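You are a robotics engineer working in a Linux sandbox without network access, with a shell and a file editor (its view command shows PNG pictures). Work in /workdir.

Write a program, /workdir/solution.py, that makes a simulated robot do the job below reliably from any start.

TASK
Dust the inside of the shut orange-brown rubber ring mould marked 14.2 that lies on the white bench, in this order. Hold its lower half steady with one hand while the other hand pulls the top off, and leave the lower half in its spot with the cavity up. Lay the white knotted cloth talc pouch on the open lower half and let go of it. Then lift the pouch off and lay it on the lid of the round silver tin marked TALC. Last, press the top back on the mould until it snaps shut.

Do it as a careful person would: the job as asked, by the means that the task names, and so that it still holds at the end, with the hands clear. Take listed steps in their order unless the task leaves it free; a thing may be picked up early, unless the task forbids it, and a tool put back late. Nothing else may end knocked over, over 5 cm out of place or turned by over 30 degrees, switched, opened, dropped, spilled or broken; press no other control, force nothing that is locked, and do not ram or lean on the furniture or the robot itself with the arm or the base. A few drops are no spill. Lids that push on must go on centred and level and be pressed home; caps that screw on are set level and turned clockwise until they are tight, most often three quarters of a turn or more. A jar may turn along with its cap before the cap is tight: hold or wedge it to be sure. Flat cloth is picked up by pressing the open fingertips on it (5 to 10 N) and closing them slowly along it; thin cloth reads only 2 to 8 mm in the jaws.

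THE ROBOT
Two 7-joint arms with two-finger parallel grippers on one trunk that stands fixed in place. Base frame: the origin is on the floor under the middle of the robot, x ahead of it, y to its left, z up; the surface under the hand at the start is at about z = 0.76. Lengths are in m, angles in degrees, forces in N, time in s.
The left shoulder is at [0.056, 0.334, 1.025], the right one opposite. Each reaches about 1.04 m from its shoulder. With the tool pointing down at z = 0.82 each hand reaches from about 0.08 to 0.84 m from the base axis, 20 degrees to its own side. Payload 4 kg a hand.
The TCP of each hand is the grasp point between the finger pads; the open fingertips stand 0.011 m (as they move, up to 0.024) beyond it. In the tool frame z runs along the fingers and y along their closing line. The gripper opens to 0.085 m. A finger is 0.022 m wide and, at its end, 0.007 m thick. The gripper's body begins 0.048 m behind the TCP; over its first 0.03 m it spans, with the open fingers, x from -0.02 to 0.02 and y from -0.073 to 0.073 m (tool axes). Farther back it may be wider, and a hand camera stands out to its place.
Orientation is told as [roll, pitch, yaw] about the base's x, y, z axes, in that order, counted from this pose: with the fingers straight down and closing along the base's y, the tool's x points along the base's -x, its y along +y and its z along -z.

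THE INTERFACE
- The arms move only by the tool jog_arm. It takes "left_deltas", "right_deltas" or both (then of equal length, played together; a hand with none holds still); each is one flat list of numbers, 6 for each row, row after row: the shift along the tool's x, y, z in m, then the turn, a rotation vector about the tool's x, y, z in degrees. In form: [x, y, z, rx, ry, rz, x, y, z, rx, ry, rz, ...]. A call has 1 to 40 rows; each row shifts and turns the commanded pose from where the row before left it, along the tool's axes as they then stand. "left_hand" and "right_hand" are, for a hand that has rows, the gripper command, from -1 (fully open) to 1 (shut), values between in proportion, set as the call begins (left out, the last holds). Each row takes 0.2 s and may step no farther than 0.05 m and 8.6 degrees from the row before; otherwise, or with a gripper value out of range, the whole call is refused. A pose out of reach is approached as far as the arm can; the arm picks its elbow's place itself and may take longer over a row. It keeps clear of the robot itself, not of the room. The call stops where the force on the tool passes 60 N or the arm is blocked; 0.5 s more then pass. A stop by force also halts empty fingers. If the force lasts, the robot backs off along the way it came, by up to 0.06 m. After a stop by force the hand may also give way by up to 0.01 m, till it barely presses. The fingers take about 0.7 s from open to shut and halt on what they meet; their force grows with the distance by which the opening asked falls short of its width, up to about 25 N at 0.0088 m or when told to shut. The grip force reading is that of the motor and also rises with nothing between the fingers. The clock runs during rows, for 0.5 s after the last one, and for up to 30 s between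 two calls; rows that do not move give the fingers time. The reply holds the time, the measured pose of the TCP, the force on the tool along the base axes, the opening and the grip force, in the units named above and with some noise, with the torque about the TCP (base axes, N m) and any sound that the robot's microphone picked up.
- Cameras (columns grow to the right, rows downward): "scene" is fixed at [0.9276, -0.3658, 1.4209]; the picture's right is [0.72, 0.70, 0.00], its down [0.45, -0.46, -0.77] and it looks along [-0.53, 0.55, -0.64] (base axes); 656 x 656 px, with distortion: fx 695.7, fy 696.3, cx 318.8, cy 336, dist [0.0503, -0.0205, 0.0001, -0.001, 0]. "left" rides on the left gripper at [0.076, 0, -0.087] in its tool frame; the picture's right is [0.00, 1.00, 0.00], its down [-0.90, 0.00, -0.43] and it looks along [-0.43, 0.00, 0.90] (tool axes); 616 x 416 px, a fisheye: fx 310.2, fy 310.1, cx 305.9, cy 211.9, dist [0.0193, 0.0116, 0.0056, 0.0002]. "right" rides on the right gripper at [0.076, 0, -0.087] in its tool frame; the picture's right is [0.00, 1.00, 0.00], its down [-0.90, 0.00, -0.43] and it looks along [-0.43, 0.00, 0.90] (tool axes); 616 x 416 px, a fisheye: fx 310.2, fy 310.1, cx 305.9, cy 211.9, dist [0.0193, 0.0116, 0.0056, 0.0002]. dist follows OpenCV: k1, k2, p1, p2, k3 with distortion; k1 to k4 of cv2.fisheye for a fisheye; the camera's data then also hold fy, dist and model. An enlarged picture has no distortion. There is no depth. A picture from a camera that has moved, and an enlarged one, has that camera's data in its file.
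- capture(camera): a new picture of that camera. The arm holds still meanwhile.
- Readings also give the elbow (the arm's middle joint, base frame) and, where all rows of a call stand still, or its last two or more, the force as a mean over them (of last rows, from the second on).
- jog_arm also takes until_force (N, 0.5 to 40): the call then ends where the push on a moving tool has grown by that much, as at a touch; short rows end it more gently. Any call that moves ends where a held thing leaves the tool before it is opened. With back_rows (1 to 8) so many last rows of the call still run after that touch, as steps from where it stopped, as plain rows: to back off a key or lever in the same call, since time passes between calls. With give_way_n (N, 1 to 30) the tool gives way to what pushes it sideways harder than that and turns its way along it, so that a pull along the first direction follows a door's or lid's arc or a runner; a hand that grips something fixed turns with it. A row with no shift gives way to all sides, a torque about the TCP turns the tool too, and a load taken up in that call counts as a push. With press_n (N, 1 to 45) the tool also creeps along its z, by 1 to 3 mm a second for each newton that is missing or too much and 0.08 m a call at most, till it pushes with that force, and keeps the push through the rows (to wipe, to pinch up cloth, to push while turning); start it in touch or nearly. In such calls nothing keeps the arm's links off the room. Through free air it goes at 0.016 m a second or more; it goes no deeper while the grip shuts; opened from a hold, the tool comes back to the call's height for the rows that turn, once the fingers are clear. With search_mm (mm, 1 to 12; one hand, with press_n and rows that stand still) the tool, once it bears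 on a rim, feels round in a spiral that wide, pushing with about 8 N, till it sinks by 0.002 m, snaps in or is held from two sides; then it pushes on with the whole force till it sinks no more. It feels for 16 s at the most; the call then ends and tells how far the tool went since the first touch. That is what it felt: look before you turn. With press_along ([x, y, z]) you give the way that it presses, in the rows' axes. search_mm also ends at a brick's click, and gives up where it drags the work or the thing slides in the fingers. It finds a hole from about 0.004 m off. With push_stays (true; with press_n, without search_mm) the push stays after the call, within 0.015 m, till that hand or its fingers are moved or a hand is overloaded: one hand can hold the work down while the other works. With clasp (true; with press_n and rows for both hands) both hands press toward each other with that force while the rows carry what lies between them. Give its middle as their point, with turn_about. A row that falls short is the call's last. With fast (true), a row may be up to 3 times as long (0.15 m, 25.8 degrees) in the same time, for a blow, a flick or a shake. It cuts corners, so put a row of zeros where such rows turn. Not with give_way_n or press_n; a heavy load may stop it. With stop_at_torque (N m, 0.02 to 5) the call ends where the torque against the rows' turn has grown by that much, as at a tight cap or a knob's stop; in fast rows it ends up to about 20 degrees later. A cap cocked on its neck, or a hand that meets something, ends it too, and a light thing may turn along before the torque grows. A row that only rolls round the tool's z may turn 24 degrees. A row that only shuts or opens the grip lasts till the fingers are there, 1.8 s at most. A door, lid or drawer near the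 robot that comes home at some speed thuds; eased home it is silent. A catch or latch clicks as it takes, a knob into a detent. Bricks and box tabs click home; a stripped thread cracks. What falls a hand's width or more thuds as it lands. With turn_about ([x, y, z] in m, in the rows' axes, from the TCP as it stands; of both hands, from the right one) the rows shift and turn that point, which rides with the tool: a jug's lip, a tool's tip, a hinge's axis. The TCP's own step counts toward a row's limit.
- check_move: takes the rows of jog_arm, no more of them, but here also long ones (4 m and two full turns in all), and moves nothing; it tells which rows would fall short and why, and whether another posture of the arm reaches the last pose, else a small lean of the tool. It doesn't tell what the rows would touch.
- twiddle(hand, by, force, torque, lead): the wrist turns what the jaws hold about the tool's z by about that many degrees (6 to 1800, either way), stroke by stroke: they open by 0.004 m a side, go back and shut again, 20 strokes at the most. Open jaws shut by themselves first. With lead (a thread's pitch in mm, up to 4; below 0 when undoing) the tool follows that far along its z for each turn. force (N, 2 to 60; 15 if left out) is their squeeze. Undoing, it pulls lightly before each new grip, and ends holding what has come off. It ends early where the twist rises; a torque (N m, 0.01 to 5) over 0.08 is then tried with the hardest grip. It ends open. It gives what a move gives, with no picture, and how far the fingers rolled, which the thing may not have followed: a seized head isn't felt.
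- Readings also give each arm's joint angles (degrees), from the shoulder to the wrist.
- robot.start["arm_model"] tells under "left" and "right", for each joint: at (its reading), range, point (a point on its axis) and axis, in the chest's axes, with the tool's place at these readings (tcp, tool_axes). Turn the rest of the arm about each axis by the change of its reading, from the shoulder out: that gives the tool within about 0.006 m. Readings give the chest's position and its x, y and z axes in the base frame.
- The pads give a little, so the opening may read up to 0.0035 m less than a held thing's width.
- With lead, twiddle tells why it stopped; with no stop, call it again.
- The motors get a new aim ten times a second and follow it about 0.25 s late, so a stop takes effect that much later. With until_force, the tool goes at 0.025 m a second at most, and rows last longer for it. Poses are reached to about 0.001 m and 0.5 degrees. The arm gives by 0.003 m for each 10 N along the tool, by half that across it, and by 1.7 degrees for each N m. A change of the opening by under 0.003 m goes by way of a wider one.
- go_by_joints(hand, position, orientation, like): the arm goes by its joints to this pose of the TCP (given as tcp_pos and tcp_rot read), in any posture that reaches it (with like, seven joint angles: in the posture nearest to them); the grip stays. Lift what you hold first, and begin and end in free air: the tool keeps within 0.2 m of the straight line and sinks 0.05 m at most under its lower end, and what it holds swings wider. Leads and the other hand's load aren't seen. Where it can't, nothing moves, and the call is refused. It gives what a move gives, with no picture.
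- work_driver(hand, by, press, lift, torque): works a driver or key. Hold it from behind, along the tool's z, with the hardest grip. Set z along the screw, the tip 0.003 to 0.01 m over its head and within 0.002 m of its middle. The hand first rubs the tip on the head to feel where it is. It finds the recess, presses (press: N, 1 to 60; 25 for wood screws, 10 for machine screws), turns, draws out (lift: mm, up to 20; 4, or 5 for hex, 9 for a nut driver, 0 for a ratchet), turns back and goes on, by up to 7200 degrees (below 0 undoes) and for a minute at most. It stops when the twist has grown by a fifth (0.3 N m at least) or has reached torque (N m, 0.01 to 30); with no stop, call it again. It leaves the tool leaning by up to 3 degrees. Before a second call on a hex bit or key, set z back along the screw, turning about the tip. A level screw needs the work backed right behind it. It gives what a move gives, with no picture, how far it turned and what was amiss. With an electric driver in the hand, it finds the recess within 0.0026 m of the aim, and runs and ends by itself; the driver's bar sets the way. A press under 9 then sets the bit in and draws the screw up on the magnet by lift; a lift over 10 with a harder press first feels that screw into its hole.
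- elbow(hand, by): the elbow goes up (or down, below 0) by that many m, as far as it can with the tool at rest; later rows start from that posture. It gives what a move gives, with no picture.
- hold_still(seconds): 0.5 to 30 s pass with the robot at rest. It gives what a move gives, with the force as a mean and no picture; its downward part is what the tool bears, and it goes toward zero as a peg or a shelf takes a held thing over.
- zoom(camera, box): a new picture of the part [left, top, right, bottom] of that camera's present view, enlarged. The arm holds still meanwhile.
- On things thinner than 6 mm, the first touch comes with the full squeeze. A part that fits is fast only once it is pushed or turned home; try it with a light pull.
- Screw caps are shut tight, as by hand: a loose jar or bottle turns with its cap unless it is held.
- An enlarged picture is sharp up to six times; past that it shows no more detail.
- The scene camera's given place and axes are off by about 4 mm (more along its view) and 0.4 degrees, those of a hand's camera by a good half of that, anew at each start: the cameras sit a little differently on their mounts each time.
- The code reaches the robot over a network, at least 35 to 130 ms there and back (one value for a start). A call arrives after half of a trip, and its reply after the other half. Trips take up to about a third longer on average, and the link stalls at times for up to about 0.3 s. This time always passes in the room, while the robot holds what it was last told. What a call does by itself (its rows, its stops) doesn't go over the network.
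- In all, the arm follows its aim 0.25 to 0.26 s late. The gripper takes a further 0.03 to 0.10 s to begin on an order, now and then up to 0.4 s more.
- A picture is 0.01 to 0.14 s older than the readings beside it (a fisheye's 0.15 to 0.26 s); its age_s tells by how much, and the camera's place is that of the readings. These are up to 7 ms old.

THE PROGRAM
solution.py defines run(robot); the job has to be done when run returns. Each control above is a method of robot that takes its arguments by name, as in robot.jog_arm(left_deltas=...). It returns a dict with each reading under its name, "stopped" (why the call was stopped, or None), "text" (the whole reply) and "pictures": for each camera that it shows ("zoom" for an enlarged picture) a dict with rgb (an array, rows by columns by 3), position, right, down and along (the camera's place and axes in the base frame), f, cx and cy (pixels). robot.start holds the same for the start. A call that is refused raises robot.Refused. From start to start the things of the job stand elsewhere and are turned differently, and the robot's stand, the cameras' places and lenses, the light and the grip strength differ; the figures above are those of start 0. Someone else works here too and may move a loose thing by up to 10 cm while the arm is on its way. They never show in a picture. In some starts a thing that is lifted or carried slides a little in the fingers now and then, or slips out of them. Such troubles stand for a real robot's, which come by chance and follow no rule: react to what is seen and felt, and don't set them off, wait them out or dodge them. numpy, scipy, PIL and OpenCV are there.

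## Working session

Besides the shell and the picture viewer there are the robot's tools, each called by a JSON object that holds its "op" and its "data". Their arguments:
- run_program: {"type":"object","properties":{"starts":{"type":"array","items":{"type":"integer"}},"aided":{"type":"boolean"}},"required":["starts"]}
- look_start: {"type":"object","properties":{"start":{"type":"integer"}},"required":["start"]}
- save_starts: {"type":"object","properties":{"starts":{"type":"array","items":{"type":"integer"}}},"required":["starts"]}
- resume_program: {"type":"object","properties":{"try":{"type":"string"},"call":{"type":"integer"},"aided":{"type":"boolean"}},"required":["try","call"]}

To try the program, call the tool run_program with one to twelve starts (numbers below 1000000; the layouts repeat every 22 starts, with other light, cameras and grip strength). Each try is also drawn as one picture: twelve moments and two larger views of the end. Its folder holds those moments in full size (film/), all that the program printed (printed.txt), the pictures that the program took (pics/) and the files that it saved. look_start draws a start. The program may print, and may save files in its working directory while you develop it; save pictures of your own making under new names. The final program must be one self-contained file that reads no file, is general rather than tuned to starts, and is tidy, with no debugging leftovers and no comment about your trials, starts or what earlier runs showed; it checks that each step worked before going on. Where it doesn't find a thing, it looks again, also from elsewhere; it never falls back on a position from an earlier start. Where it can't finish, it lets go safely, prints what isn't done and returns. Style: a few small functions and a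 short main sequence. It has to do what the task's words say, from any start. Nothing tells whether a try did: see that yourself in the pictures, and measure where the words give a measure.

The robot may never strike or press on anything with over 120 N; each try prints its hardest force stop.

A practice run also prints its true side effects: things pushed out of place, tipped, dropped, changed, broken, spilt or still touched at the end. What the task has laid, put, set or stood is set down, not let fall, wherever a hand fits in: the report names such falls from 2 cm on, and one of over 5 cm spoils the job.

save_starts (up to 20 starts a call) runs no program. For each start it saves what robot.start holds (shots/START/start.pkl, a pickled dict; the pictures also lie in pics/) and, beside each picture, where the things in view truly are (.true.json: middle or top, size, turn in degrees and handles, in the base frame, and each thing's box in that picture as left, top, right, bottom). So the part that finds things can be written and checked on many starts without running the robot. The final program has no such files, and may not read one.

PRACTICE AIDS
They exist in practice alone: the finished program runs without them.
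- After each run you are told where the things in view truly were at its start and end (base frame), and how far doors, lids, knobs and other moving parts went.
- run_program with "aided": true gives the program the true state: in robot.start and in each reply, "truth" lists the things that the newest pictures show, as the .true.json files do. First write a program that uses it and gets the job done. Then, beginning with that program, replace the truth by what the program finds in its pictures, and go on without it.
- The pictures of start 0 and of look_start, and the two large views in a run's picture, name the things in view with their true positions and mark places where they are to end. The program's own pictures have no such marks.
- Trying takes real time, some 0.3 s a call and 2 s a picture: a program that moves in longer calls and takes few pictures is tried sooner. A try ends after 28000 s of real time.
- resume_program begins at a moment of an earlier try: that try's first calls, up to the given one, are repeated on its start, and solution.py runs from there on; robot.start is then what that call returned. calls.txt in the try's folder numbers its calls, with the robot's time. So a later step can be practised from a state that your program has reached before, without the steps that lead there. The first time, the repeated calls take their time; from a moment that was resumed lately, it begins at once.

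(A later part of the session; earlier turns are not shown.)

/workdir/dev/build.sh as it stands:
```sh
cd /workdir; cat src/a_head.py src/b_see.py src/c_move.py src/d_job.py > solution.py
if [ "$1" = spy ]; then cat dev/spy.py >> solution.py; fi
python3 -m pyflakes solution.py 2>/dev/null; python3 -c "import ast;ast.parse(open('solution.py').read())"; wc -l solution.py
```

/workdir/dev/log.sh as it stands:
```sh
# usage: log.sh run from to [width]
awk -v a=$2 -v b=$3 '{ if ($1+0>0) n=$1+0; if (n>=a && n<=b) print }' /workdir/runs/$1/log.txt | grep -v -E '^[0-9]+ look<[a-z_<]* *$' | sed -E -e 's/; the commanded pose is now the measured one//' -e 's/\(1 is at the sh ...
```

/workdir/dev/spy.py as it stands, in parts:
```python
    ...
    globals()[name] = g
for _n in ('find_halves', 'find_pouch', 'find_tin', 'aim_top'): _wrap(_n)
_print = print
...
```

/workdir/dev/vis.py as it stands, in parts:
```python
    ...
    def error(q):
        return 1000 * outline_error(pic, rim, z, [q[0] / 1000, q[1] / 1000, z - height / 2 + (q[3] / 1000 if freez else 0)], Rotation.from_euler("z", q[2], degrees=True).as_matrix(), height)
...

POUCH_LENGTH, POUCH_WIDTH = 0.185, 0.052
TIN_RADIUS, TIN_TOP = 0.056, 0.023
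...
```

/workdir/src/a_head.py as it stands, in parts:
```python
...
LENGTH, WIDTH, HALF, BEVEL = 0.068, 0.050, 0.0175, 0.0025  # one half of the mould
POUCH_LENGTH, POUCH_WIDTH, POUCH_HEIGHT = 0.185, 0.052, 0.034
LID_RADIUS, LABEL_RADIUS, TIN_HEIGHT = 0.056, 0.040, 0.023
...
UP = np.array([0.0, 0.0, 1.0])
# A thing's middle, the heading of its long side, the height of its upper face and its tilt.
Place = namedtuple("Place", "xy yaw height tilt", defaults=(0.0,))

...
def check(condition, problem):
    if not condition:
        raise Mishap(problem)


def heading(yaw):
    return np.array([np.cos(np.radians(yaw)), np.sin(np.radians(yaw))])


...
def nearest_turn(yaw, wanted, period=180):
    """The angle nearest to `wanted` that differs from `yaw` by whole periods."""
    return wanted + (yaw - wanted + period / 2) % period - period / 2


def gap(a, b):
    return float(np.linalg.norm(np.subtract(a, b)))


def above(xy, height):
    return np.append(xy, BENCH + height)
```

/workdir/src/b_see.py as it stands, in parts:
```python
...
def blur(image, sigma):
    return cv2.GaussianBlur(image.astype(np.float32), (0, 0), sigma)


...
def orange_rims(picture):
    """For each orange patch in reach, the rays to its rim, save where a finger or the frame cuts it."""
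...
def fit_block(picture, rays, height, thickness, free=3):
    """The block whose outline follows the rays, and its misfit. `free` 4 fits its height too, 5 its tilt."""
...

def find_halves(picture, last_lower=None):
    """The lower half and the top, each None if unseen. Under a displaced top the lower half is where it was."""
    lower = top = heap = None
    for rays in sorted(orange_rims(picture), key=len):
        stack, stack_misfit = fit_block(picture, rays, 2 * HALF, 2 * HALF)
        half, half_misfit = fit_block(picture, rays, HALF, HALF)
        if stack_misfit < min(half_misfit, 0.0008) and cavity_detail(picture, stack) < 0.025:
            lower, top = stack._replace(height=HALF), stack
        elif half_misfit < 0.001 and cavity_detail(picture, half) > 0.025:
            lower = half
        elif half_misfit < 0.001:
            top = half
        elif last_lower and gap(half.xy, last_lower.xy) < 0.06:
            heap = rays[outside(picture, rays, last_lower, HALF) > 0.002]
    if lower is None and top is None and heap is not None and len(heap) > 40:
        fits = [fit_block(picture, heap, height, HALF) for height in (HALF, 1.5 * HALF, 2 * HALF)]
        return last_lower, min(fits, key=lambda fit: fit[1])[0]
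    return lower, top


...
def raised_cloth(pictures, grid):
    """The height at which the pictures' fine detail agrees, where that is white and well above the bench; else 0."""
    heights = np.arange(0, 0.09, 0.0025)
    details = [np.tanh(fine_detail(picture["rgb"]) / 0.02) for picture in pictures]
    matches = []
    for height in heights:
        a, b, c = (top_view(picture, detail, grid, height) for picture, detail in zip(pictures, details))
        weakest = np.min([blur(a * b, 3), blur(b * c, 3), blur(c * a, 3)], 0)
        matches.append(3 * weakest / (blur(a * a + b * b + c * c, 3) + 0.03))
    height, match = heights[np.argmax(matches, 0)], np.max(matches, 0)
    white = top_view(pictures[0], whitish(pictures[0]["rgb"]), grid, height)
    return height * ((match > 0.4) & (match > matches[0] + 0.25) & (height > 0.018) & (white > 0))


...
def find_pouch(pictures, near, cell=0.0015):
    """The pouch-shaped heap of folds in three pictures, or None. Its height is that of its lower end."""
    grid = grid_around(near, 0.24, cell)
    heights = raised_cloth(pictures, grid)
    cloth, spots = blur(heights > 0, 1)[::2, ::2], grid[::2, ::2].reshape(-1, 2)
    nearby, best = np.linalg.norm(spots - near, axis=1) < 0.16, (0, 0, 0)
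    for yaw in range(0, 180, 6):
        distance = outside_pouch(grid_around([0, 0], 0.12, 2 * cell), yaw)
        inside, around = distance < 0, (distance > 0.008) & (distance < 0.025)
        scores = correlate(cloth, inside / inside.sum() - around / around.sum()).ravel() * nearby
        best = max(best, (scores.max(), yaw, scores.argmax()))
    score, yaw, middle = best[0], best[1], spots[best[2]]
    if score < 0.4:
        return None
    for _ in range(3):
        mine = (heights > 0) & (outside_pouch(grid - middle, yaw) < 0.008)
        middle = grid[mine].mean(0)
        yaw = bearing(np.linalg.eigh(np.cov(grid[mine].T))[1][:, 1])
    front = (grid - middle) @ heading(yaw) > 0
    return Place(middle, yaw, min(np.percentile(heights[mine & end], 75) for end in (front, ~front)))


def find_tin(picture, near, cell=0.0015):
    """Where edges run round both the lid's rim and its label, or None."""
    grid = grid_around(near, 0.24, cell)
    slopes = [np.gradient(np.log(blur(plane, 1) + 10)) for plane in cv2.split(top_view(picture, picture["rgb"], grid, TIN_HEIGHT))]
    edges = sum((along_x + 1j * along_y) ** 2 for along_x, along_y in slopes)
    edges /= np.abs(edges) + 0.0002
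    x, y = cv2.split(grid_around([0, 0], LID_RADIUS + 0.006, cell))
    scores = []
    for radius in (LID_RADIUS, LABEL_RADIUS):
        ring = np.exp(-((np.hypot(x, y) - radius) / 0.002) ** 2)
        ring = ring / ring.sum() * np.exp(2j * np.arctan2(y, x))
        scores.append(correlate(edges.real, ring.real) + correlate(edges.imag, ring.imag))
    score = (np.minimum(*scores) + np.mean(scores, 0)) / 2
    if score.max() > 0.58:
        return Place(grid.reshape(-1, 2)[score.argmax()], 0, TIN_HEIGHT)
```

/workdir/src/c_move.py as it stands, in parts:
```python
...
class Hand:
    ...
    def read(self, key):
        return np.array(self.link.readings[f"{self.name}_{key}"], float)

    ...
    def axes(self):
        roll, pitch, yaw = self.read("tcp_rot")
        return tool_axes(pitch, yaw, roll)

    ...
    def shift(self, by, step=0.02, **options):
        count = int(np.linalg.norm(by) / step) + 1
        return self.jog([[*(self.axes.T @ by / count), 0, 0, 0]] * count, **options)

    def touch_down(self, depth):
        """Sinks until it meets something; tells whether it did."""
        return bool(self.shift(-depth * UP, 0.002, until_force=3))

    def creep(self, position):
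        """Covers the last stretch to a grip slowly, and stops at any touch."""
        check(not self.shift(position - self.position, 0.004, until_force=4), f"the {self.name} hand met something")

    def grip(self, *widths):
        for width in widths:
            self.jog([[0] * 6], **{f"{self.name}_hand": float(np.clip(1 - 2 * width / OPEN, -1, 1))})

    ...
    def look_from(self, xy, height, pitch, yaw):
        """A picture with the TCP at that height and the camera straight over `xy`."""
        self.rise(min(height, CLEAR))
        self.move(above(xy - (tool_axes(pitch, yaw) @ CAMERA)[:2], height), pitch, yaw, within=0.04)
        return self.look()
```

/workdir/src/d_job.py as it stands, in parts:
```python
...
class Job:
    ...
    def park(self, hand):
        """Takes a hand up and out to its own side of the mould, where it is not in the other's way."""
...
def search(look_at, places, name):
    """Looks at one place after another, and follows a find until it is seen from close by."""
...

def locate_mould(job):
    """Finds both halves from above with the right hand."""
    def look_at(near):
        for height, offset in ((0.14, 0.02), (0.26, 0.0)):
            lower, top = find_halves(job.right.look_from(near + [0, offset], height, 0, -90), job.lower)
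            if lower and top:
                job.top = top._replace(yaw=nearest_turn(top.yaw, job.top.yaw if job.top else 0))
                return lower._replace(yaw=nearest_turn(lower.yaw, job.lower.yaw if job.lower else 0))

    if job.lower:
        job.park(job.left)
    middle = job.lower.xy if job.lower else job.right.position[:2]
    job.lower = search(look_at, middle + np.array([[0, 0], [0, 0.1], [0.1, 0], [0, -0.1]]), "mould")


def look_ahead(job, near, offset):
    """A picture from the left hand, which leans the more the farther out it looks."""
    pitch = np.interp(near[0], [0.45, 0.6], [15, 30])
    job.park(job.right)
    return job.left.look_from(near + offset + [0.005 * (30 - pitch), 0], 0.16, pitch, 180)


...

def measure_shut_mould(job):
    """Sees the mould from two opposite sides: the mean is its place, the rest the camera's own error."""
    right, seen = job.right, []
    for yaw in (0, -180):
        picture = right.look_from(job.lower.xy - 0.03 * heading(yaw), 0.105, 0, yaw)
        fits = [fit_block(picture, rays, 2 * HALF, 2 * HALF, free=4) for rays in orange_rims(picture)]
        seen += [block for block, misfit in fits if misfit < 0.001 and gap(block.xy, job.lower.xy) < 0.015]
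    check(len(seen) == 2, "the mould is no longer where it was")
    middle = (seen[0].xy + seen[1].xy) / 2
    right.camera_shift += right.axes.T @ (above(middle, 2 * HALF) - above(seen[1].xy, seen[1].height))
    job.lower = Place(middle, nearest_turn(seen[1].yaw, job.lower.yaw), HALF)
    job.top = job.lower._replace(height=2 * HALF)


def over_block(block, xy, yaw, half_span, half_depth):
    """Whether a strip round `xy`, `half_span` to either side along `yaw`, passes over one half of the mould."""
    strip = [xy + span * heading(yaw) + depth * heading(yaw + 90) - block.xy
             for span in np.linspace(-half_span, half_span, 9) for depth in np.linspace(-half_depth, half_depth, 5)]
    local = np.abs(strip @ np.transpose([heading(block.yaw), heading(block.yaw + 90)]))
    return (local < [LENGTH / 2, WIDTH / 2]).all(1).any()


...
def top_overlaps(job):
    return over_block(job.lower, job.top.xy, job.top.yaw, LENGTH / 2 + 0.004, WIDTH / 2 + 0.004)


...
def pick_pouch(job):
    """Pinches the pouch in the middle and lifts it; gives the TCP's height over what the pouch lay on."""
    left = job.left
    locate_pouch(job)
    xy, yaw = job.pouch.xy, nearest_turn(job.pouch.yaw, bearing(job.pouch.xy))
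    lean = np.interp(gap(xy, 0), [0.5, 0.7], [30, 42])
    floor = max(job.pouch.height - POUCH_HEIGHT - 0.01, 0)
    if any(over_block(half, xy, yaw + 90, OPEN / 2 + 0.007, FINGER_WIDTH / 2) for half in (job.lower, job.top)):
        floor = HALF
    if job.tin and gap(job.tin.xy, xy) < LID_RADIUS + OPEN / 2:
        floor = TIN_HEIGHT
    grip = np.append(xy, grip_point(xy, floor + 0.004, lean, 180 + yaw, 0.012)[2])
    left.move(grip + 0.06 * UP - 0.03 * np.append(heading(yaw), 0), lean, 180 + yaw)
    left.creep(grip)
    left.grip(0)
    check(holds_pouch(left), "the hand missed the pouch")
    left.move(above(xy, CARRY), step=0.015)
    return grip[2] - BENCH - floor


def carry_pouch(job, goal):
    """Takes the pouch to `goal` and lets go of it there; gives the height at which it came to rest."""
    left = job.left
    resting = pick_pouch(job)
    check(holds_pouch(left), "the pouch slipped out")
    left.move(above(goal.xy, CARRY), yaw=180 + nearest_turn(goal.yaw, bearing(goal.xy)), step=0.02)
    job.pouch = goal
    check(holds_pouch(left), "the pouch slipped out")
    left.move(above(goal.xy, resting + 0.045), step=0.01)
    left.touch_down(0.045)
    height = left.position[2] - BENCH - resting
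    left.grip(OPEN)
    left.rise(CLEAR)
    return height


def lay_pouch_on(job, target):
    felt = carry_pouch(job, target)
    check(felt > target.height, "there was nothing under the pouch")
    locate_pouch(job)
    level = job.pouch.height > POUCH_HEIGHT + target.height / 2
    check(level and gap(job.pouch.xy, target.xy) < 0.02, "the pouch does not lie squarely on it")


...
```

```bash
cd /workdir; bash dev/log.sh 020_start8 22 29 170; grep -E "pick_pouch|carry_pouch|find_pouch|PRINT|find_halves" runs/020_start23/log.txt | grep -v -E "^[0-9]+ (look|move<look)" | sed -E -e 's/<[a-z_<]+ t/ t/' -e 's/ J\[[^]]*\]//' | cut -c1-190 | sed -n 4,48p
```

```text
22 grip<pull_top_off t40.0 L [0.5198, -0.092, 0.7998] [0.1, -17.9, -90.0] F[-0.4, 0.1, -0.2] w0.068 g8.0 J[46, 51, 19, 80, -42, 48, -97]  
23 grip<pull_top_off t41.0 L [0.5199, -0.092, 0.7998] [0.1, -17.9, -90.0] F[-0.8, -0.9, 0.6] w0.068 g26.0 J[46, 51, 19, 80, -42, 48, -97]  
24 grip<pull_top_off t42.0 R [0.52, -0.1359, 0.7794] [0.8, 60.0, -89.2] F[0.2, -0.1, 0.7] w0.0715 g0.0 J[-46, 86, -66, 100, 19, 33, 89]  
25 grip<pull_top_off t42.9 R [0.5197, -0.1359, 0.7795] [0.7, 60.0, -89.2] F[-0.3, -0.3, -0.4] w0.0682 g5.0 J[-46, 86, -66, 100, 19, 33, 89] ['heard: pop'] 
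26 shift<pull_top_off t44.3 L [0.5206, -0.0931, 0.8061] [0.1, -18.0, -90.0] F[0.0, -0.4, -0.9] w0.068 g25.9 J[46, 50, 19, 80, -41, 48, -97]   top=[0.52, -0.101, 0.793, -9
27 move<pull_top_off t46.2 L [0.5197, -0.0917, 0.8222] [0.1, -17.9, -90.0] F[1.3, -0.7, -0.4] w0.068 g26.1 J[46, 49, 20, 80, -40, 50, -98]   top=[0.52, -0.1, 0.809, -90.0
28 grip<let_go t47.2 R [0.52, -0.136, 0.7782] [0.7, 60.1, -89.2] F[0.4, -0.4, -0.3] w0.0848 g0.1 J[-46, 86, -66, 100, 19, 33, 90]  
29 shift<let_go t48.3 R [0.5208, -0.1711, 0.8046] [0.8, 60.0, -89.1] F[0.1, -0.6, 0.5] w0.0848 g0.0 J[-50, 84, -68, 99, 18, 39, 90]  
   > find_halves (0.5702 -0.1482 yaw -0.3 h 0.0175 t 0.0) (0.5688 -0.2597 yaw -0.2 h 0.0175 t 0.0)
   > find_halves (0.5701 -0.1484 yaw 0.0 h 0.0175 t 0.0) (0.5688 -0.2596 yaw -0.2 h 0.0175 t 0.0)
   > find_pouch None
   > find_pouch (0.6727 0.2391 yaw 155.4 h 0.0325 t 0.0)
   > find_pouch (0.6859 0.2377 yaw 156.0 h 0.0350 t 0.0)
63 move t96.6 L [0.6582, 0.2474, 0.8498] [0.3, 41.9, 156.3] F[0.0, 0.3, 0.7] w0.0852 g0.0  
64 shift t100.6 L [0.6863, 0.2382, 0.7903] [0.3, 41.8, 156.3] F[-1.2, 0.2, 0.4] w0.0852 g0.1  
65 grip t102.7 L [0.6866, 0.2384, 0.7935] [-0.1, 42.1, 156.0] F[-0.6, 0.1, 4.5] w0.0109 g42.9   pouch=[0.691, 0.239, 0.778, 0, 0]
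66 move t104.7 L [0.6851, 0.2377, 0.8662] [0.1, 41.8, 156.1] F[-0.4, 0.0, -0.9] w0.0103 g40.5   pouch=[0.691, 0.24, 0.844, 0, 0]
67 move t109.7 L [0.5692, -0.1483, 0.8747] [0.2, 41.9, -179.9] F[0.9, -0.3, -0.6] w0.0103 g40.0   pouch=[0.573, -0.143, 0.852, 0, 0]
68 move t111.2 L [0.5712, -0.1474, 0.8335] [0.2, 41.9, -179.9] F[-0.4, 0.6, -0.1] w0.0103 g40.6   pouch=[0.575, -0.142, 0.811, 0, 0]
69 shift t114.2 L [0.5717, -0.1482, 0.8152] [0.2, 42.0, -179.9] F[0.2, 0.6, 1.8] w0.0103 g40.5 ['TOUCH']  pouch=[0.576, -0.143, 0.793, 0, 0]
70 grip t115.6 L [0.5714, -0.148, 0.8148] [0.1, 41.9, -180.0] F[-0.4, -0.4, 0.4] w0.0853 g0.1  
71 move t117.0 L [0.571, -0.1474, 0.8879] [0.2, 41.9, -179.9] F[0.5, -1.0, -0.4] w0.0853 g0.1  
   > find_pouch (0.5688 -0.1381 yaw -171.3 h 0.0425 t 0.0)
PRINT dust_mould: the pouch does not lie squarely on it
   > find_halves None (0.5684 -0.2599 yaw -0.1 h 0.0175 t 0.0)
   > find_halves None (0.5679 -0.2589 yaw 0.2 h 0.0175 t 0.0)
   > find_halves None (0.5687 -0.2613 yaw 0.0 h 0.0175 t 0.0)
   > find_halves None None
   > find_halves None None
   > find_halves None (0.5677 -0.2591 yaw -0.4 h 0.0175 t 0.0)
   > find_halves None (0.5690 -0.2595 yaw -0.3 h 0.0175 t 0.0)
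   > find_halves None (0.5688 -0.2588 yaw -0.6 h 0.0175 t 0.0)
   > find_pouch (0.5726 -0.1381 yaw -173.1 h 0.0450 t 0.0)
   > find_pouch (0.5675 -0.1395 yaw -171.7 h 0.0425 t 0.0)
108 move t163.9 L [0.5384, -0.14, 0.8686] [0.0, 34.8, -171.8] F[0.1, -0.3, -1.0] w0.0853 g0.1  
109 shift t167.8 L [0.567, -0.1411, 0.8068] [-0.1, 34.8, -171.8] F[-0.4, 0.7, 0.2] w0.0853 g0.1  
110 grip t170.4 L [0.5671, -0.1417, 0.8098] [0.5, 35.2, -171.5] F[0.5, -1.1, 3.9] w0.0128 g44.9   pouch=[0.578, -0.139, 0.792, 0, 0]
111 move t172.2 L [0.5689, -0.1377, 0.8681] [-0.2, 34.9, -171.9] F[0.3, -0.1, -0.3] w0.0126 g45.0   pouch=[0.579, -0.133, 0.848, 0, 0]
112 move t177.0 L [0.684, 0.2377, 0.8693] [0.6, 35.0, 156.7] F[-0.8, -0.2, -0.8] w0.0121 g44.1   pouch=[0.695, 0.236, 0.848, 0, 0]
113 move t178.6 L [0.6865, 0.237, 0.8363] [-0.3, 35.0, 155.7] F[0.3, -0.1, -1.4] w0.0121 g43.6   pouch=[0.697, 0.235, 0.815, 0, 0]
114 shift t183.9 L [0.6865, 0.2375, 0.7947] [-0.4, 35.1, 155.7] F[0.3, -0.2, 0.8] w0.0121 g44.1 ['TOUCH']  pouch=[0.698, 0.235, 0.78, 0, 0]
115 grip t185.3 L [0.686, 0.2374, 0.7942] [-0.3, 35.0, 155.7] F[-0.2, -0.7, -0.2] w0.085 g0.0   pouch=[0.695, 0.236, 0.778, 0, 0]
116 move t186.7 L [0.6874, 0.2366, 0.8917] [-0.3, 35.0, 155.7] F[0.1, 0.7, -0.5] w0.085 g0.0  
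   > find_halves (0.5706 -0.1484 yaw 0.3 h 0.0175 t 0.0) (0.5687 -0.2599 yaw -0.1 h 0.0175 t 0.0)
   > find_pouch (0.7009 0.2398 yaw 157.7 h 0.0325 t 0.0)
126 move t201.3 L [0.6731, 0.2533, 0.8479] [0.4, 42.3, 157.7] F[-0.2, 1.0, 0.4] w0.085 g0.1  
127 shift t205.3 L [0.7015, 0.2407, 0.7891] [0.4, 42.3, 157.7] F[0.0, 0.3, 0.1] w0.085 g0.1  
128 grip t207.9 L [0.7025, 0.2406, 0.7915] [0.3, 42.6, 157.6] F[-0.2, -0.4, 3.3] w0.0103 g43.3   pouch=[0.702, 0.241, 0.778, 0, 0]
129 move t209.9 L [0.6999, 0.238, 0.8675] [0.2, 41.8, 157.7] F[0.1, -0.1, -0.6] w0.0103 g43.0   pouch=[0.7, 0.239, 0.85, 0, 0]
130 move t214.9 L [0.5727, -0.1471, 0.87] [-0.3, 41.9, -179.6] F[-0.6, 0.1, -1.7] w0.0099 g42.6   pouch=[0.572, -0.145, 0.852, 0, 0]
131 move t216.4 L [0.5706, -0.1486, 0.8347] [-0.3, 41.9, -180.0] F[0.1, 0.6, -1.1] w0.0099 g43.0   pouch=[0.57, -0.147, 0.817, 0, 0]
132 shift t219.8 L [0.5721, -0.1498, 0.8124] [-0.3, 41.9, 180.0] F[-0.3, 0.1, 0.5] w0.0099 g43.4 ['TOUCH']  pouch=[0.572, -0.148, 0.795, 0, 0]
133 grip t221.2 L [0.5718, -0.1497, 0.8121] [-0.3, 41.8, 179.9] F[-1.2, -0.4, 0.2] w0.0852 g0.0   pouch=[0.571, -0.146, 0.794, 0, 0]
```

```bash
cd /workdir; cat > dev/sub.py <<'E'
def sub(p, *pairs):
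    s=open(p).read()
    for a,b in pairs:
        assert s.count(a)==1,(p,a,s.count(a))
        s=s.replace(a,b)
    open(p,'w').write(s)
def between(p,a,b,new):
    s=open(p).read(); i=s.index(a); j=s.index(b,i)
    open(p,'w').write(s[:i]+new+s[j:])
E
python3 - <<'E'
exec(open('dev/sub.py').read())
sub('src/a_head.py',("POUCH_LENGTH, POUCH_WIDTH, POUCH_HEIGHT = 0.185, 0.052, 0.034","POUCH_LENGTH, POUCH_WIDTH = 0.185, 0.052"),
 ('defaults=(0.0,))','defaults=(0.0, 0.0))'))
sub('src/b_see.py',
('''def find_halves(picture''','''def find_shut_mould(picture):
    """The shut mould at the height that it seems to have, or None."""
    for rays in sorted(orange_rims(picture), key=len, reverse=True):
        block, misfit = fit_block(picture, rays, 2 * HALF, 2 * HALF, free=4)
        if misfit < 0.001 and abs(block.height - 2 * HALF) < 0.02:
            return block


def find_halves(picture'''),
('''    """The height at which the pictures' fine detail agrees, where that is white and well above the bench; else 0."""''',
 '''    """Where the pictures' fine detail is white and agrees best at a height well above the bench."""'''),
('''    return height * ((match > 0.4) & (match > matches[0] + 0.25) & (height > 0.018) & (white > 0))''',
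 '''    return (match > 0.4) & (match > matches[0] + 0.25) & (height > 0.018) & (white > 0)'''),
(''' or None. Its height is that of its lower end."""''',''' or None."""'''),
('''    heights = raised_cloth(pictures, grid)
    cloth, spots = blur(heights > 0, 1)''','''    raised = raised_cloth(pictures, grid)
    cloth, spots = blur(raised, 1)'''),
('''mine = (heights > 0) & (''','''mine = raised & ('''),
('''    front = (grid - middle) @ heading(yaw) > 0
    return Place(middle, yaw, min(np.percentile(heights[mine & end], 75) for end in (front, ~front)))
''','''    return Place(middle, yaw)
'''))
between('src/d_job.py','def measure_shut_mould','def over_block','')
between('src/d_job.py','def locate_mould','def look_ahead','''def survey_mould(job):
    """Finds the shut mould, then sees it from opposite sides: the mean is its place, the rest the camera's error."""
    right = job.right

    def look_at(near, yaw=0, height=0.14):
        return find_shut_mould(right.look_from(near - 0.04 * heading(yaw), height, 0, yaw))

    rough = search(look_at, np.array([[0.5, -0.1], [0.4, -0.2], [0.4, 0.0], [0.62, -0.2], [0.62, 0.0]]), "mould")
    first, second = (look_at(rough.xy, yaw, 0.105) for yaw in (0, -180))
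    check(first and second and gap(first.xy, second.xy) < 0.015, "the mould is no longer where it was")
    middle = (first.xy + second.xy) / 2
    right.camera_shift += right.axes.T @ (above(middle, 2 * HALF) - above(second.xy, second.height))
    job.lower = Place(middle, nearest_turn(second.yaw, 0), HALF)
    job.top = job.lower._replace(height=2 * HALF)


def locate_mould(job):
    """Finds both halves from above with the right hand."""
    def look_at(near):
        for height, offset in ((0.14, 0.02), (0.26, 0.0)):
            lower, top = find_halves(job.right.look_from(near + [0, offset], height, 0, -90), job.lower)
            if lower and top:
                job.top = top._replace(yaw=nearest_turn(top.yaw, job.top.yaw))
                return lower._replace(yaw=nearest_turn(lower.yaw, job.lower.yaw))

    job.park(job.left)
    job.lower = search(look_at, job.lower.xy + [[0, 0], [0, 0.1], [0.08, 0], [0, -0.1]], "mould")


''')
sub('src/d_job.py',
('''    measure_shut_mould(job)
''',''),
('''    locate_mould(job)
    if not top_overlaps(job):
        return
''','''    if job.lower:
        locate_mould(job)
    else:
        survey_mould(job)
    if not top_overlaps(job):
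        return
'''),
('''    floor = max(job.pouch.height - POUCH_HEIGHT - 0.01, 0)
''','''    floor = 0
'''),
('''    left.creep(grip)
    left.grip(0)
''','''    if left.shift(grip - left.position, 0.004, until_force=4):
        left.shift(0.004 * UP)
    left.grip(0)
'''),
('''resting + 0.045), step=0.01)
    left.touch_down(0.045)''','''resting + 0.05), step=0.01)
    left.touch_down(0.05)'''),
('''    level = job.pouch.height > POUCH_HEIGHT + target.height / 2
    check(level and gap(job.pouch.xy, target.xy) < 0.02,''','''    check(gap(job.pouch.xy, target.xy) < 0.022,'''))
sub('dev/spy.py',("('find_halves', 'find_pouch'","('find_shut_mould', 'find_halves', 'find_pouch'"))
E
bash dev/build.sh spy
```

```text
786 solution.py
```

{"op": "run_program", "data": {"starts": [19,104,210,321,430,545], "aided": true}}

```text
start 19: the program ran to its end; ended at 184 s after 120 calls; force stops 0; side effects: none; picture: runs/021_start19/film.png
truly, at the start (base frame, m): ring mould middle [0.52, -0.15, 0.77], turned -90.0 degrees; talc pouch middle [0.461, -0.005, 0.778]; talc tin lid middle [0.745, 0.05, 0.778], turned -90.0 degrees; mould top middle [0.52, -0.15, 0.786], turned -90.0 degrees; emergency stop middle [0.705, 0.313, 1.057], slid to 0.0 (shut 0.0, open 0.007); power switch middle [0.695, 0.322, 0.964], turned to 90.0 degrees (shut 0.0, open 90.0); heat key middle [0.747, 0.359, 0.989], slid to -0.0 (shut 0.0, open 0.002); bench scale tare button middle [0.734, -0.375, 0.779], slid to -0.0 (shut 0.0, open 0.002); wax ring middle [0.741, -0.11, 0.767], turned -104.0 degrees; fan key middle [0.767, 0.381, 0.989], slid to -0.0 (shut 0.0, open 0.002); steel ring tray middle [0.75, -0.12, 0.768], turned -88.0 degrees; wax ring middle [0.746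, -0.069, 0.767], turned -82.0 degrees; rubber stamp middle [0.74, -0.49, 0.796], turned -84.0 degrees; talc tin middle [0.745, 0.05, 0.771], turned -90.0 degrees
truly, at the end (base frame, m): ring mould middle [0.521, -0.15, 0.77], turned -90.0 degrees; talc pouch middle [0.74, 0.049, 0.801]; talc tin lid middle [0.745, 0.05, 0.778], turned -90.0 degrees; mould top middle [0.521, -0.15, 0.786], turned -90.0 degrees; wax ring middle [0.741, -0.11, 0.767], turned -104.0 degrees; steel ring tray middle [0.75, -0.12, 0.768], turned -88.0 degrees; wax ring middle [0.746, -0.069, 0.767], turned -82.0 degrees; bench scale tare button middle [0.734, -0.375, 0.779], slid to -0.0 (shut 0.0, open 0.002); bench scale middle [0.82, -0.32, 0.769], turned -90.0 degrees; talc tin middle [0.745, 0.05, 0.771], turned -90.0 degrees; rubber stamp middle [0.74, -0.49, 0.796], turned -84.0 degrees; wax offcut middle [0.852, -0.053, 0.764], turned -50.0 degrees; ring size mandrel middle [0.92, -0.13, 0.837], turned -90.0 degrees
truly, parts that move: emergency stop slides from 0 (shut) to 7 (open) mm: 0 at the start, 0 to 0 on the way, 0 at the end; power switch turns from 0 (shut) to 90 (open) degrees: 90 at the start, 90 to 90 on the way, 90 at the end; heat key slides from 0 (shut) to 2 (open) mm: -0 at the start, -0 to -0 on the way, -0 at the end; bench scale tare button slides from 0 (shut) to 2 (open) mm: -0 at the start, -0 to -0 on the way, -0 at the end; fan key slides from 0 (shut) to 2 (open) mm: -0 at the start, -0 to -0 on the way, -0 at the end; top unit drawer slides from 0 (shut) to 370 (open) mm: -0 at the start, -0 to -0 on the way, -0 at the end; second unit drawer slides from 0 (shut) to 370 (open) mm: 0 at the start, 0 to 0 on the way, 0 at the end; time plus key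 slides from 0 (shut) to 2 (open) mm: -0 at the start, -0 to -0 on the way, -0 at the end
Done.

start 104: the program ran to its end; ended at 187 s after 115 calls; force stops 0; side effects: none; picture: runs/021_start104/film.png
truly, at the start (base frame, m): ring mould middle [0.57, -0.1, 0.77], turned -90.0 degrees; talc pouch middle [0.622, 0.218, 0.778]; talc tin lid middle [0.795, 0.1, 0.778], turned -90.0 degrees; power switch middle [0.745, 0.372, 0.964], turned to 90.0 degrees (shut 0.0, open 90.0); mould top middle [0.57, -0.1, 0.786], turned -90.0 degrees; zero key middle [0.793, 0.413, 0.963], slid to -0.0 (shut 0.0, open 0.002); bench scale tare button middle [0.784, -0.325, 0.779], slid to -0.0 (shut 0.0, open 0.002); wax ring middle [0.791, -0.06, 0.767], turned -104.0 degrees; talc tin middle [0.795, 0.1, 0.771], turned -90.0 degrees; start key middle [0.876, 0.497, 0.989], slid to -0.0 (shut 0.0, open 0.002); steel ring tray middle [0.8, -0.07, 0.768], turned -88.0 degrees; rubber stamp middle [0.79, -0.44, 0.796], turned -84.0 degrees; wax ring middle [0.796, -0.019, 0.767], turned -82.0 degrees
truly, at the end (base frame, m): ring mould middle [0.57, -0.1, 0.77], turned -90.0 degrees; talc pouch middle [0.8, 0.098, 0.801]; talc tin lid middle [0.795, 0.1, 0.778], turned -90.0 degrees; mould top middle [0.57, -0.1, 0.786], turned -90.0 degrees; wax ring middle [0.791, -0.06, 0.767], turned -104.0 degrees; steel ring tray middle [0.8, -0.07, 0.768], turned -88.0 degrees; wax ring middle [0.796, -0.019, 0.767], turned -82.0 degrees; bench scale tare button middle [0.784, -0.325, 0.779], slid to -0.0 (shut 0.0, open 0.002); bench scale middle [0.87, -0.27, 0.769], turned -90.0 degrees; talc tin middle [0.795, 0.1, 0.771], turned -90.0 degrees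; rubber stamp middle [0.79, -0.44, 0.796], turned -84.0 degrees; wax offcut middle [0.902, -0.003, 0.764], turned -50.0 degrees; ring size mandrel middle [0.97, -0.08, 0.837], turned -90.0 degrees
truly, parts that move: power switch turns from 0 (shut) to 90 (open) degrees: 90 at the start, 90 to 90 on the way, 90 at the end; zero key slides from 0 (shut) to 2 (open) mm: -0 at the start, -0 to -0 on the way, -0 at the end; bench scale tare button slides from 0 (shut) to 2 (open) mm: -0 at the start, -0 to -0 on the way, -0 at the end; start key slides from 0 (shut) to 2 (open) mm: -0 at the start, -0 to -0 on the way, -0 at the end; top unit drawer slides from 0 (shut) to 370 (open) mm: -0 at the start, -0 to -0 on the way, -0 at the end; second unit drawer slides from 0 (shut) to 370 (open) mm: 0 at the start, 0 to 0 on the way, 0 at the end; third program key slides from 0 (shut) to 2 (open) mm: -0 at the start, -0 to -0 on the way, -0 at the end
Done.

start 210: the program ran to its end; ended at 191 s after 121 calls; force stops 0; side effects: none; picture: runs/021_start210/film.png
truly, at the start (base frame, m): ring mould middle [0.52, -0.15, 0.77], turned -90.0 degrees; talc pouch middle [0.47, 0.16, 0.778]; talc tin lid middle [0.745, 0.05, 0.778], turned -90.0 degrees; power switch middle [0.695, 0.322, 0.964], turned to 90.0 degrees (shut 0.0, open 90.0); emergency stop middle [0.705, 0.313, 1.057], slid to 0.0 (shut 0.0, open 0.007); heat key middle [0.747, 0.359, 0.989], slid to -0.0 (shut 0.0, open 0.002); zero key middle [0.743, 0.363, 0.963], slid to -0.0 (shut 0.0, open 0.002); mould top middle [0.52, -0.15, 0.786], turned -90.0 degrees; fan key middle [0.767, 0.381, 0.989], slid to -0.0 (shut 0.0, open 0.002); time minus key middle [0.762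, 0.385, 0.963], slid to -0.0 (shut 0.0, open 0.002); talc tin middle [0.745, 0.05, 0.771], turned -90.0 degrees; back key middle [0.786, 0.403, 0.989], slid to -0.0 (shut 0.0, open 0.002); wax ring middle [0.746, -0.069, 0.767], turned -82.0 degrees; bench scale tare button middle [0.734, -0.375, 0.779], slid to -0.0 (shut 0.0, open 0.002); wax ring middle [0.741, -0.11, 0.767], turned -104.0 degrees; steel ring tray middle [0.75, -0.12, 0.768], turned -88.0 degrees
truly, at the end (base frame, m): ring mould middle [0.521, -0.149, 0.77], turned -89.0 degrees; talc pouch middle [0.742, 0.045, 0.801]; talc tin lid middle [0.745, 0.05, 0.778], turned -90.0 degrees; mould top middle [0.521, -0.149, 0.786], turned -90.0 degrees; wax ring middle [0.741, -0.11, 0.767], turned -104.0 degrees; steel ring tray middle [0.75, -0.12, 0.768], turned -88.0 degrees; wax ring middle [0.746, -0.069, 0.767], turned -82.0 degrees; bench scale tare button middle [0.734, -0.375, 0.779], slid to -0.0 (shut 0.0, open 0.002); bench scale middle [0.82, -0.32, 0.769], turned -90.0 degrees; talc tin middle [0.745, 0.05, 0.771], turned -90.0 degrees; rubber stamp middle [0.74, -0.49, 0.796], turned -84.0 degrees; wax offcut middle [0.852, -0.053, 0.764], turned -50.0 degrees; ring size mandrel middle [0.92, -0.13, 0.837], turned -90.0 degrees
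truly, parts that move: power switch turns from 0 (shut) to 90 (open) degrees: 90 at the start, 90 to 90 on the way, 90 at the end; emergency stop slides from 0 (shut) to 7 (open) mm: 0 at the start, 0 to 0 on the way, 0 at the end; heat key slides from 0 (shut) to 2 (open) mm: -0 at the start, -0 to -0 on the way, -0 at the end; zero key slides from 0 (shut) to 2 (open) mm: -0 at the start, -0 to -0 on the way, -0 at the end; fan key slides from 0 (shut) to 2 (open) mm: -0 at the start, -0 to -0 on the way, -0 at the end; time minus key slides from 0 (shut) to 2 (open) mm: -0 at the start, -0 to -0 on the way, -0 at the end; back key slides from 0 (shut) to 2 (open) mm: -0 at the start, -0 to -0 on the way, -0 at the end; bench scale tare button slides from 0 (shut) to 2 (open) mm: -0 at the start, -0 to -0 on the way, -0 at the end
Done.

start 321: the program ran to its end; ended at 283 s after 177 calls; force stops 0; side effects: none; picture: runs/021_start321/film.png
truly, at the start (base frame, m): ring mould middle [0.52, -0.1, 0.77], turned -90.0 degrees; talc pouch middle [0.504, 0.161, 0.778]; talc tin lid middle [0.745, 0.1, 0.778], turned -90.0 degrees; mould top middle [0.52, -0.1, 0.786], turned -90.0 degrees; power switch middle [0.695, 0.372, 0.964], turned to 90.0 degrees (shut 0.0, open 90.0); emergency stop middle [0.705, 0.363, 1.057], slid to 0.0 (shut 0.0, open 0.007); heat key middle [0.747, 0.409, 0.989], slid to -0.0 (shut 0.0, open 0.002); zero key middle [0.743, 0.413, 0.963], slid to -0.0 (shut 0.0, open 0.002); wax ring middle [0.741, -0.06, 0.767], turned -104.0 degrees; fan key middle [0.767, 0.431, 0.989], slid to -0.0 (shut 0.0, open 0.002); time minus key middle [0.762, 0.435, 0.963], slid to -0.0 (shut 0.0, open 0.002); steel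 ring tray middle [0.75, -0.07, 0.768], turned -88.0 degrees; bench scale tare button middle [0.734, -0.325, 0.779], slid to -0.0 (shut 0.0, open 0.002); wax ring middle [0.746, -0.019, 0.767], turned -82.0 degrees; talc tin middle [0.745, 0.1, 0.771], turned -90.0 degrees; back key middle [0.786, 0.453, 0.989], slid to -0.0 (shut 0.0, open 0.002)
truly, at the end (base frame, m): ring mould middle [0.535, -0.078, 0.77], turned -89.0 degrees; talc pouch middle [0.742, 0.1, 0.801]; talc tin lid middle [0.745, 0.1, 0.778], turned -90.0 degrees; mould top middle [0.529, -0.13, 0.769], turned -88.0 degrees; wax ring middle [0.741, -0.06, 0.767], turned -104.0 degrees; wax ring middle [0.746, -0.019, 0.767], turned -82.0 degrees; steel ring tray middle [0.75, -0.07, 0.768], turned -88.0 degrees; talc tin middle [0.745, 0.1, 0.771], turned -90.0 degrees; bench scale tare button middle [0.734, -0.325, 0.779], slid to -0.0 (shut 0.0, open 0.002); bench scale middle [0.82, -0.27, 0.769], turned -90.0 degrees; wax offcut middle [0.852, -0.003, 0.764], turned -50.0 degrees; ring size mandrel middle [0.92, -0.08, 0.837], turned -90.0 degrees; rubber stamp middle [0.74, -0.44, 0.796], turned -84.0 degrees; wax offcut middle [0.902, 0.089, 0.767], turned -120.0 degrees; scrap wax tub middle [0.9, 0.11, 0.787], turned -95.0 degrees; top unit drawer middle [0.677, -0.42, 0.612], slid to -0.0 (shut 0.0, open 0.37)
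truly, parts that move: power switch turns from 0 (shut) to 90 (open) degrees: 90 at the start, 90 to 90 on the way, 90 at the end; emergency stop slides from 0 (shut) to 7 (open) mm: 0 at the start, 0 to 0 on the way, 0 at the end; heat key slides from 0 (shut) to 2 (open) mm: -0 at the start, -0 to -0 on the way, -0 at the end; zero key slides from 0 (shut) to 2 (open) mm: -0 at the start, -0 to -0 on the way, -0 at the end; fan key slides from 0 (shut) to 2 (open) mm: -0 at the start, -0 to -0 on the way, -0 at the end; time minus key slides from 0 (shut) to 2 (open) mm: -0 at the start, -0 to -0 on the way, -0 at the end; bench scale tare button slides from 0 (shut) to 2 (open) mm: -0 at the start, -0 to -0 on the way, -0 at the end; back key slides from 0 (shut) to 2 (open) mm: -0 at the start, -0 to -0 on the way, -0 at the end
shut_mould: the right hand was stopped in row 1 (right hand): the held thing left the tool; the commanded pose is now the measured one
shut_mould: the right hand was stopped in row 6 (right hand): the held thing left the tool; the commanded pose is now the measured one
shut_mould: the hand missed the top
shut_mould: the hand missed the top
shut_mould: the hand missed the top
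shut_mould: the hand missed the top
Not done: press the top back on

start 430: the program ran to its end; ended at 183 s after 114 calls; force stops 0; side effects: none; picture: runs/021_start430/film.png
truly, at the start (base frame, m): ring mould middle [0.52, -0.15, 0.77], turned -90.0 degrees; talc pouch middle [0.47, 0.16, 0.778]; talc tin lid middle [0.745, 0.05, 0.778], turned -90.0 degrees; mould top middle [0.52, -0.15, 0.786], turned -90.0 degrees; power switch middle [0.695, 0.322, 0.964], turned to 90.0 degrees (shut 0.0, open 90.0); heat key middle [0.747, 0.36, 0.989], slid to -0.0 (shut 0.0, open 0.002); zero key middle [0.743, 0.363, 0.963], slid to -0.0 (shut 0.0, open 0.002); fan key middle [0.767, 0.382, 0.989], slid to -0.0 (shut 0.0, open 0.002); time minus key middle [0.762, 0.385, 0.963], slid to -0.0 (shut 0.0, open 0.002); wax ring middle [0.741, -0.11, 0.767], turned -104.0 degrees; talc tin middle [0.745, 0.05, 0.771], turned -90.0 degrees; back key middle [0.786, 0.403, 0.989], slid to -0.0 (shut 0.0, open 0.002); time plus key middle [0.782, 0.407, 0.963], slid to -0.0 (shut 0.0, open 0.002); third program key middle [0.778, 0.411, 0.936], slid to -0.0 (shut 0.0, open 0.002); steel ring tray middle [0.75, -0.12, 0.768], turned -88.0 degrees; wax ring middle [0.746, -0.069, 0.767], turned -82.0 degrees
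truly, at the end (base frame, m): ring mould middle [0.521, -0.15, 0.77], turned -90.0 degrees; talc pouch middle [0.746, 0.049, 0.801]; talc tin lid middle [0.745, 0.05, 0.778], turned -90.0 degrees; mould top middle [0.521, -0.15, 0.786], turned -90.0 degrees; wax ring middle [0.741, -0.11, 0.767], turned -104.0 degrees; steel ring tray middle [0.75, -0.12, 0.768], turned -88.0 degrees; wax ring middle [0.746, -0.069, 0.767], turned -82.0 degrees; bench scale tare button middle [0.734, -0.375, 0.779], slid to -0.0 (shut 0.0, open 0.002); power switch middle [0.695, 0.322, 0.964], turned to 90.0 degrees (shut 0.0, open 90.0); bench scale middle [0.82, -0.32, 0.769], turned -90.0 degrees; talc tin middle [0.745, 0.05, 0.771], turned -90.0 degrees; rubber stamp middle [0.74, -0.49, 0.796], turned -84.0 degrees; wax offcut middle [0.852, -0.053, 0.764], turned -50.0 degrees; ring size mandrel middle [0.92, -0.13, 0.837], turned -90.0 degrees
truly, parts that move: power switch turns from 0 (shut) to 90 (open) degrees: 90 at the start, 90 to 90 on the way, 90 at the end; heat key slides from 0 (shut) to 2 (open) mm: -0 at the start, -0 to -0 on the way, -0 at the end; zero key slides from 0 (shut) to 2 (open) mm: -0 at the start, -0 to -0 on the way, -0 at the end; fan key slides from 0 (shut) to 2 (open) mm: -0 at the start, -0 to -0 on the way, -0 at the end; time minus key slides from 0 (shut) to 2 (open) mm: -0 at the start, -0 to -0 on the way, -0 at the end; back key slides from 0 (shut) to 2 (open) mm: -0 at the start, -0 to -0 on the way, -0 at the end; time plus key slides from 0 (shut) to 2 (open) mm: -0 at the start, -0 to -0 on the way, -0 at the end; third program key slides from 0 (shut) to 2 (open) mm: -0 at the start, -0 to -0 on the way, -0 at the end
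Done.

start 545: the program ran to its end; ended at 189 s after 115 calls; force stops 0; side effects: none; picture: runs/021_start545/film.png
truly, at the start (base frame, m): ring mould middle [0.52, -0.05, 0.77], turned -90.0 degrees; talc pouch middle [0.6, 0.117, 0.778]; talc tin lid middle [0.745, 0.15, 0.778], turned -90.0 degrees; mould top middle [0.52, -0.05, 0.786], turned -90.0 degrees; talc tin middle [0.745, 0.15, 0.771], turned -90.0 degrees; bench scale tare button middle [0.734, -0.275, 0.779], slid to -0.0 (shut 0.0, open 0.002); wax ring middle [0.741, -0.01, 0.767], turned -104.0 degrees; steel ring tray middle [0.75, -0.02, 0.768], turned -88.0 degrees; wax ring middle [0.746, 0.031, 0.767], turned -82.0 degrees; bench scale middle [0.82, -0.22, 0.769], turned -90.0 degrees; rubber stamp middle [0.74, -0.39, 0.796], turned -84.0 degrees; wax offcut middle [0.881, 0.179, 0.767], turned -80.0 degrees
truly, at the end (base frame, m): ring mould middle [0.52, -0.048, 0.77], turned -89.0 degrees; talc pouch middle [0.743, 0.149, 0.801]; talc tin lid middle [0.745, 0.15, 0.778], turned -90.0 degrees; mould top middle [0.52, -0.048, 0.786], turned -89.0 degrees; wax ring middle [0.741, -0.01, 0.767], turned -104.0 degrees; steel ring tray middle [0.75, -0.02, 0.768], turned -88.0 degrees; wax ring middle [0.746, 0.031, 0.767], turned -82.0 degrees; bench scale tare button middle [0.734, -0.275, 0.779], slid to -0.0 (shut 0.0, open 0.002); bench scale middle [0.82, -0.22, 0.769], turned -90.0 degrees; talc tin middle [0.745, 0.15, 0.771], turned -90.0 degrees; rubber stamp middle [0.74, -0.39, 0.796], turned -84.0 degrees; wax offcut middle [0.852, 0.047, 0.764], turned -50.0 degrees; ring size mandrel middle [0.92, -0.03, 0.837], turned -90.0 degrees
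truly, parts that move: bench scale tare button slides from 0 (shut) to 2 (open) mm: -0 at the start, -0 to -0 on the way, -0 at the end
Done.
```

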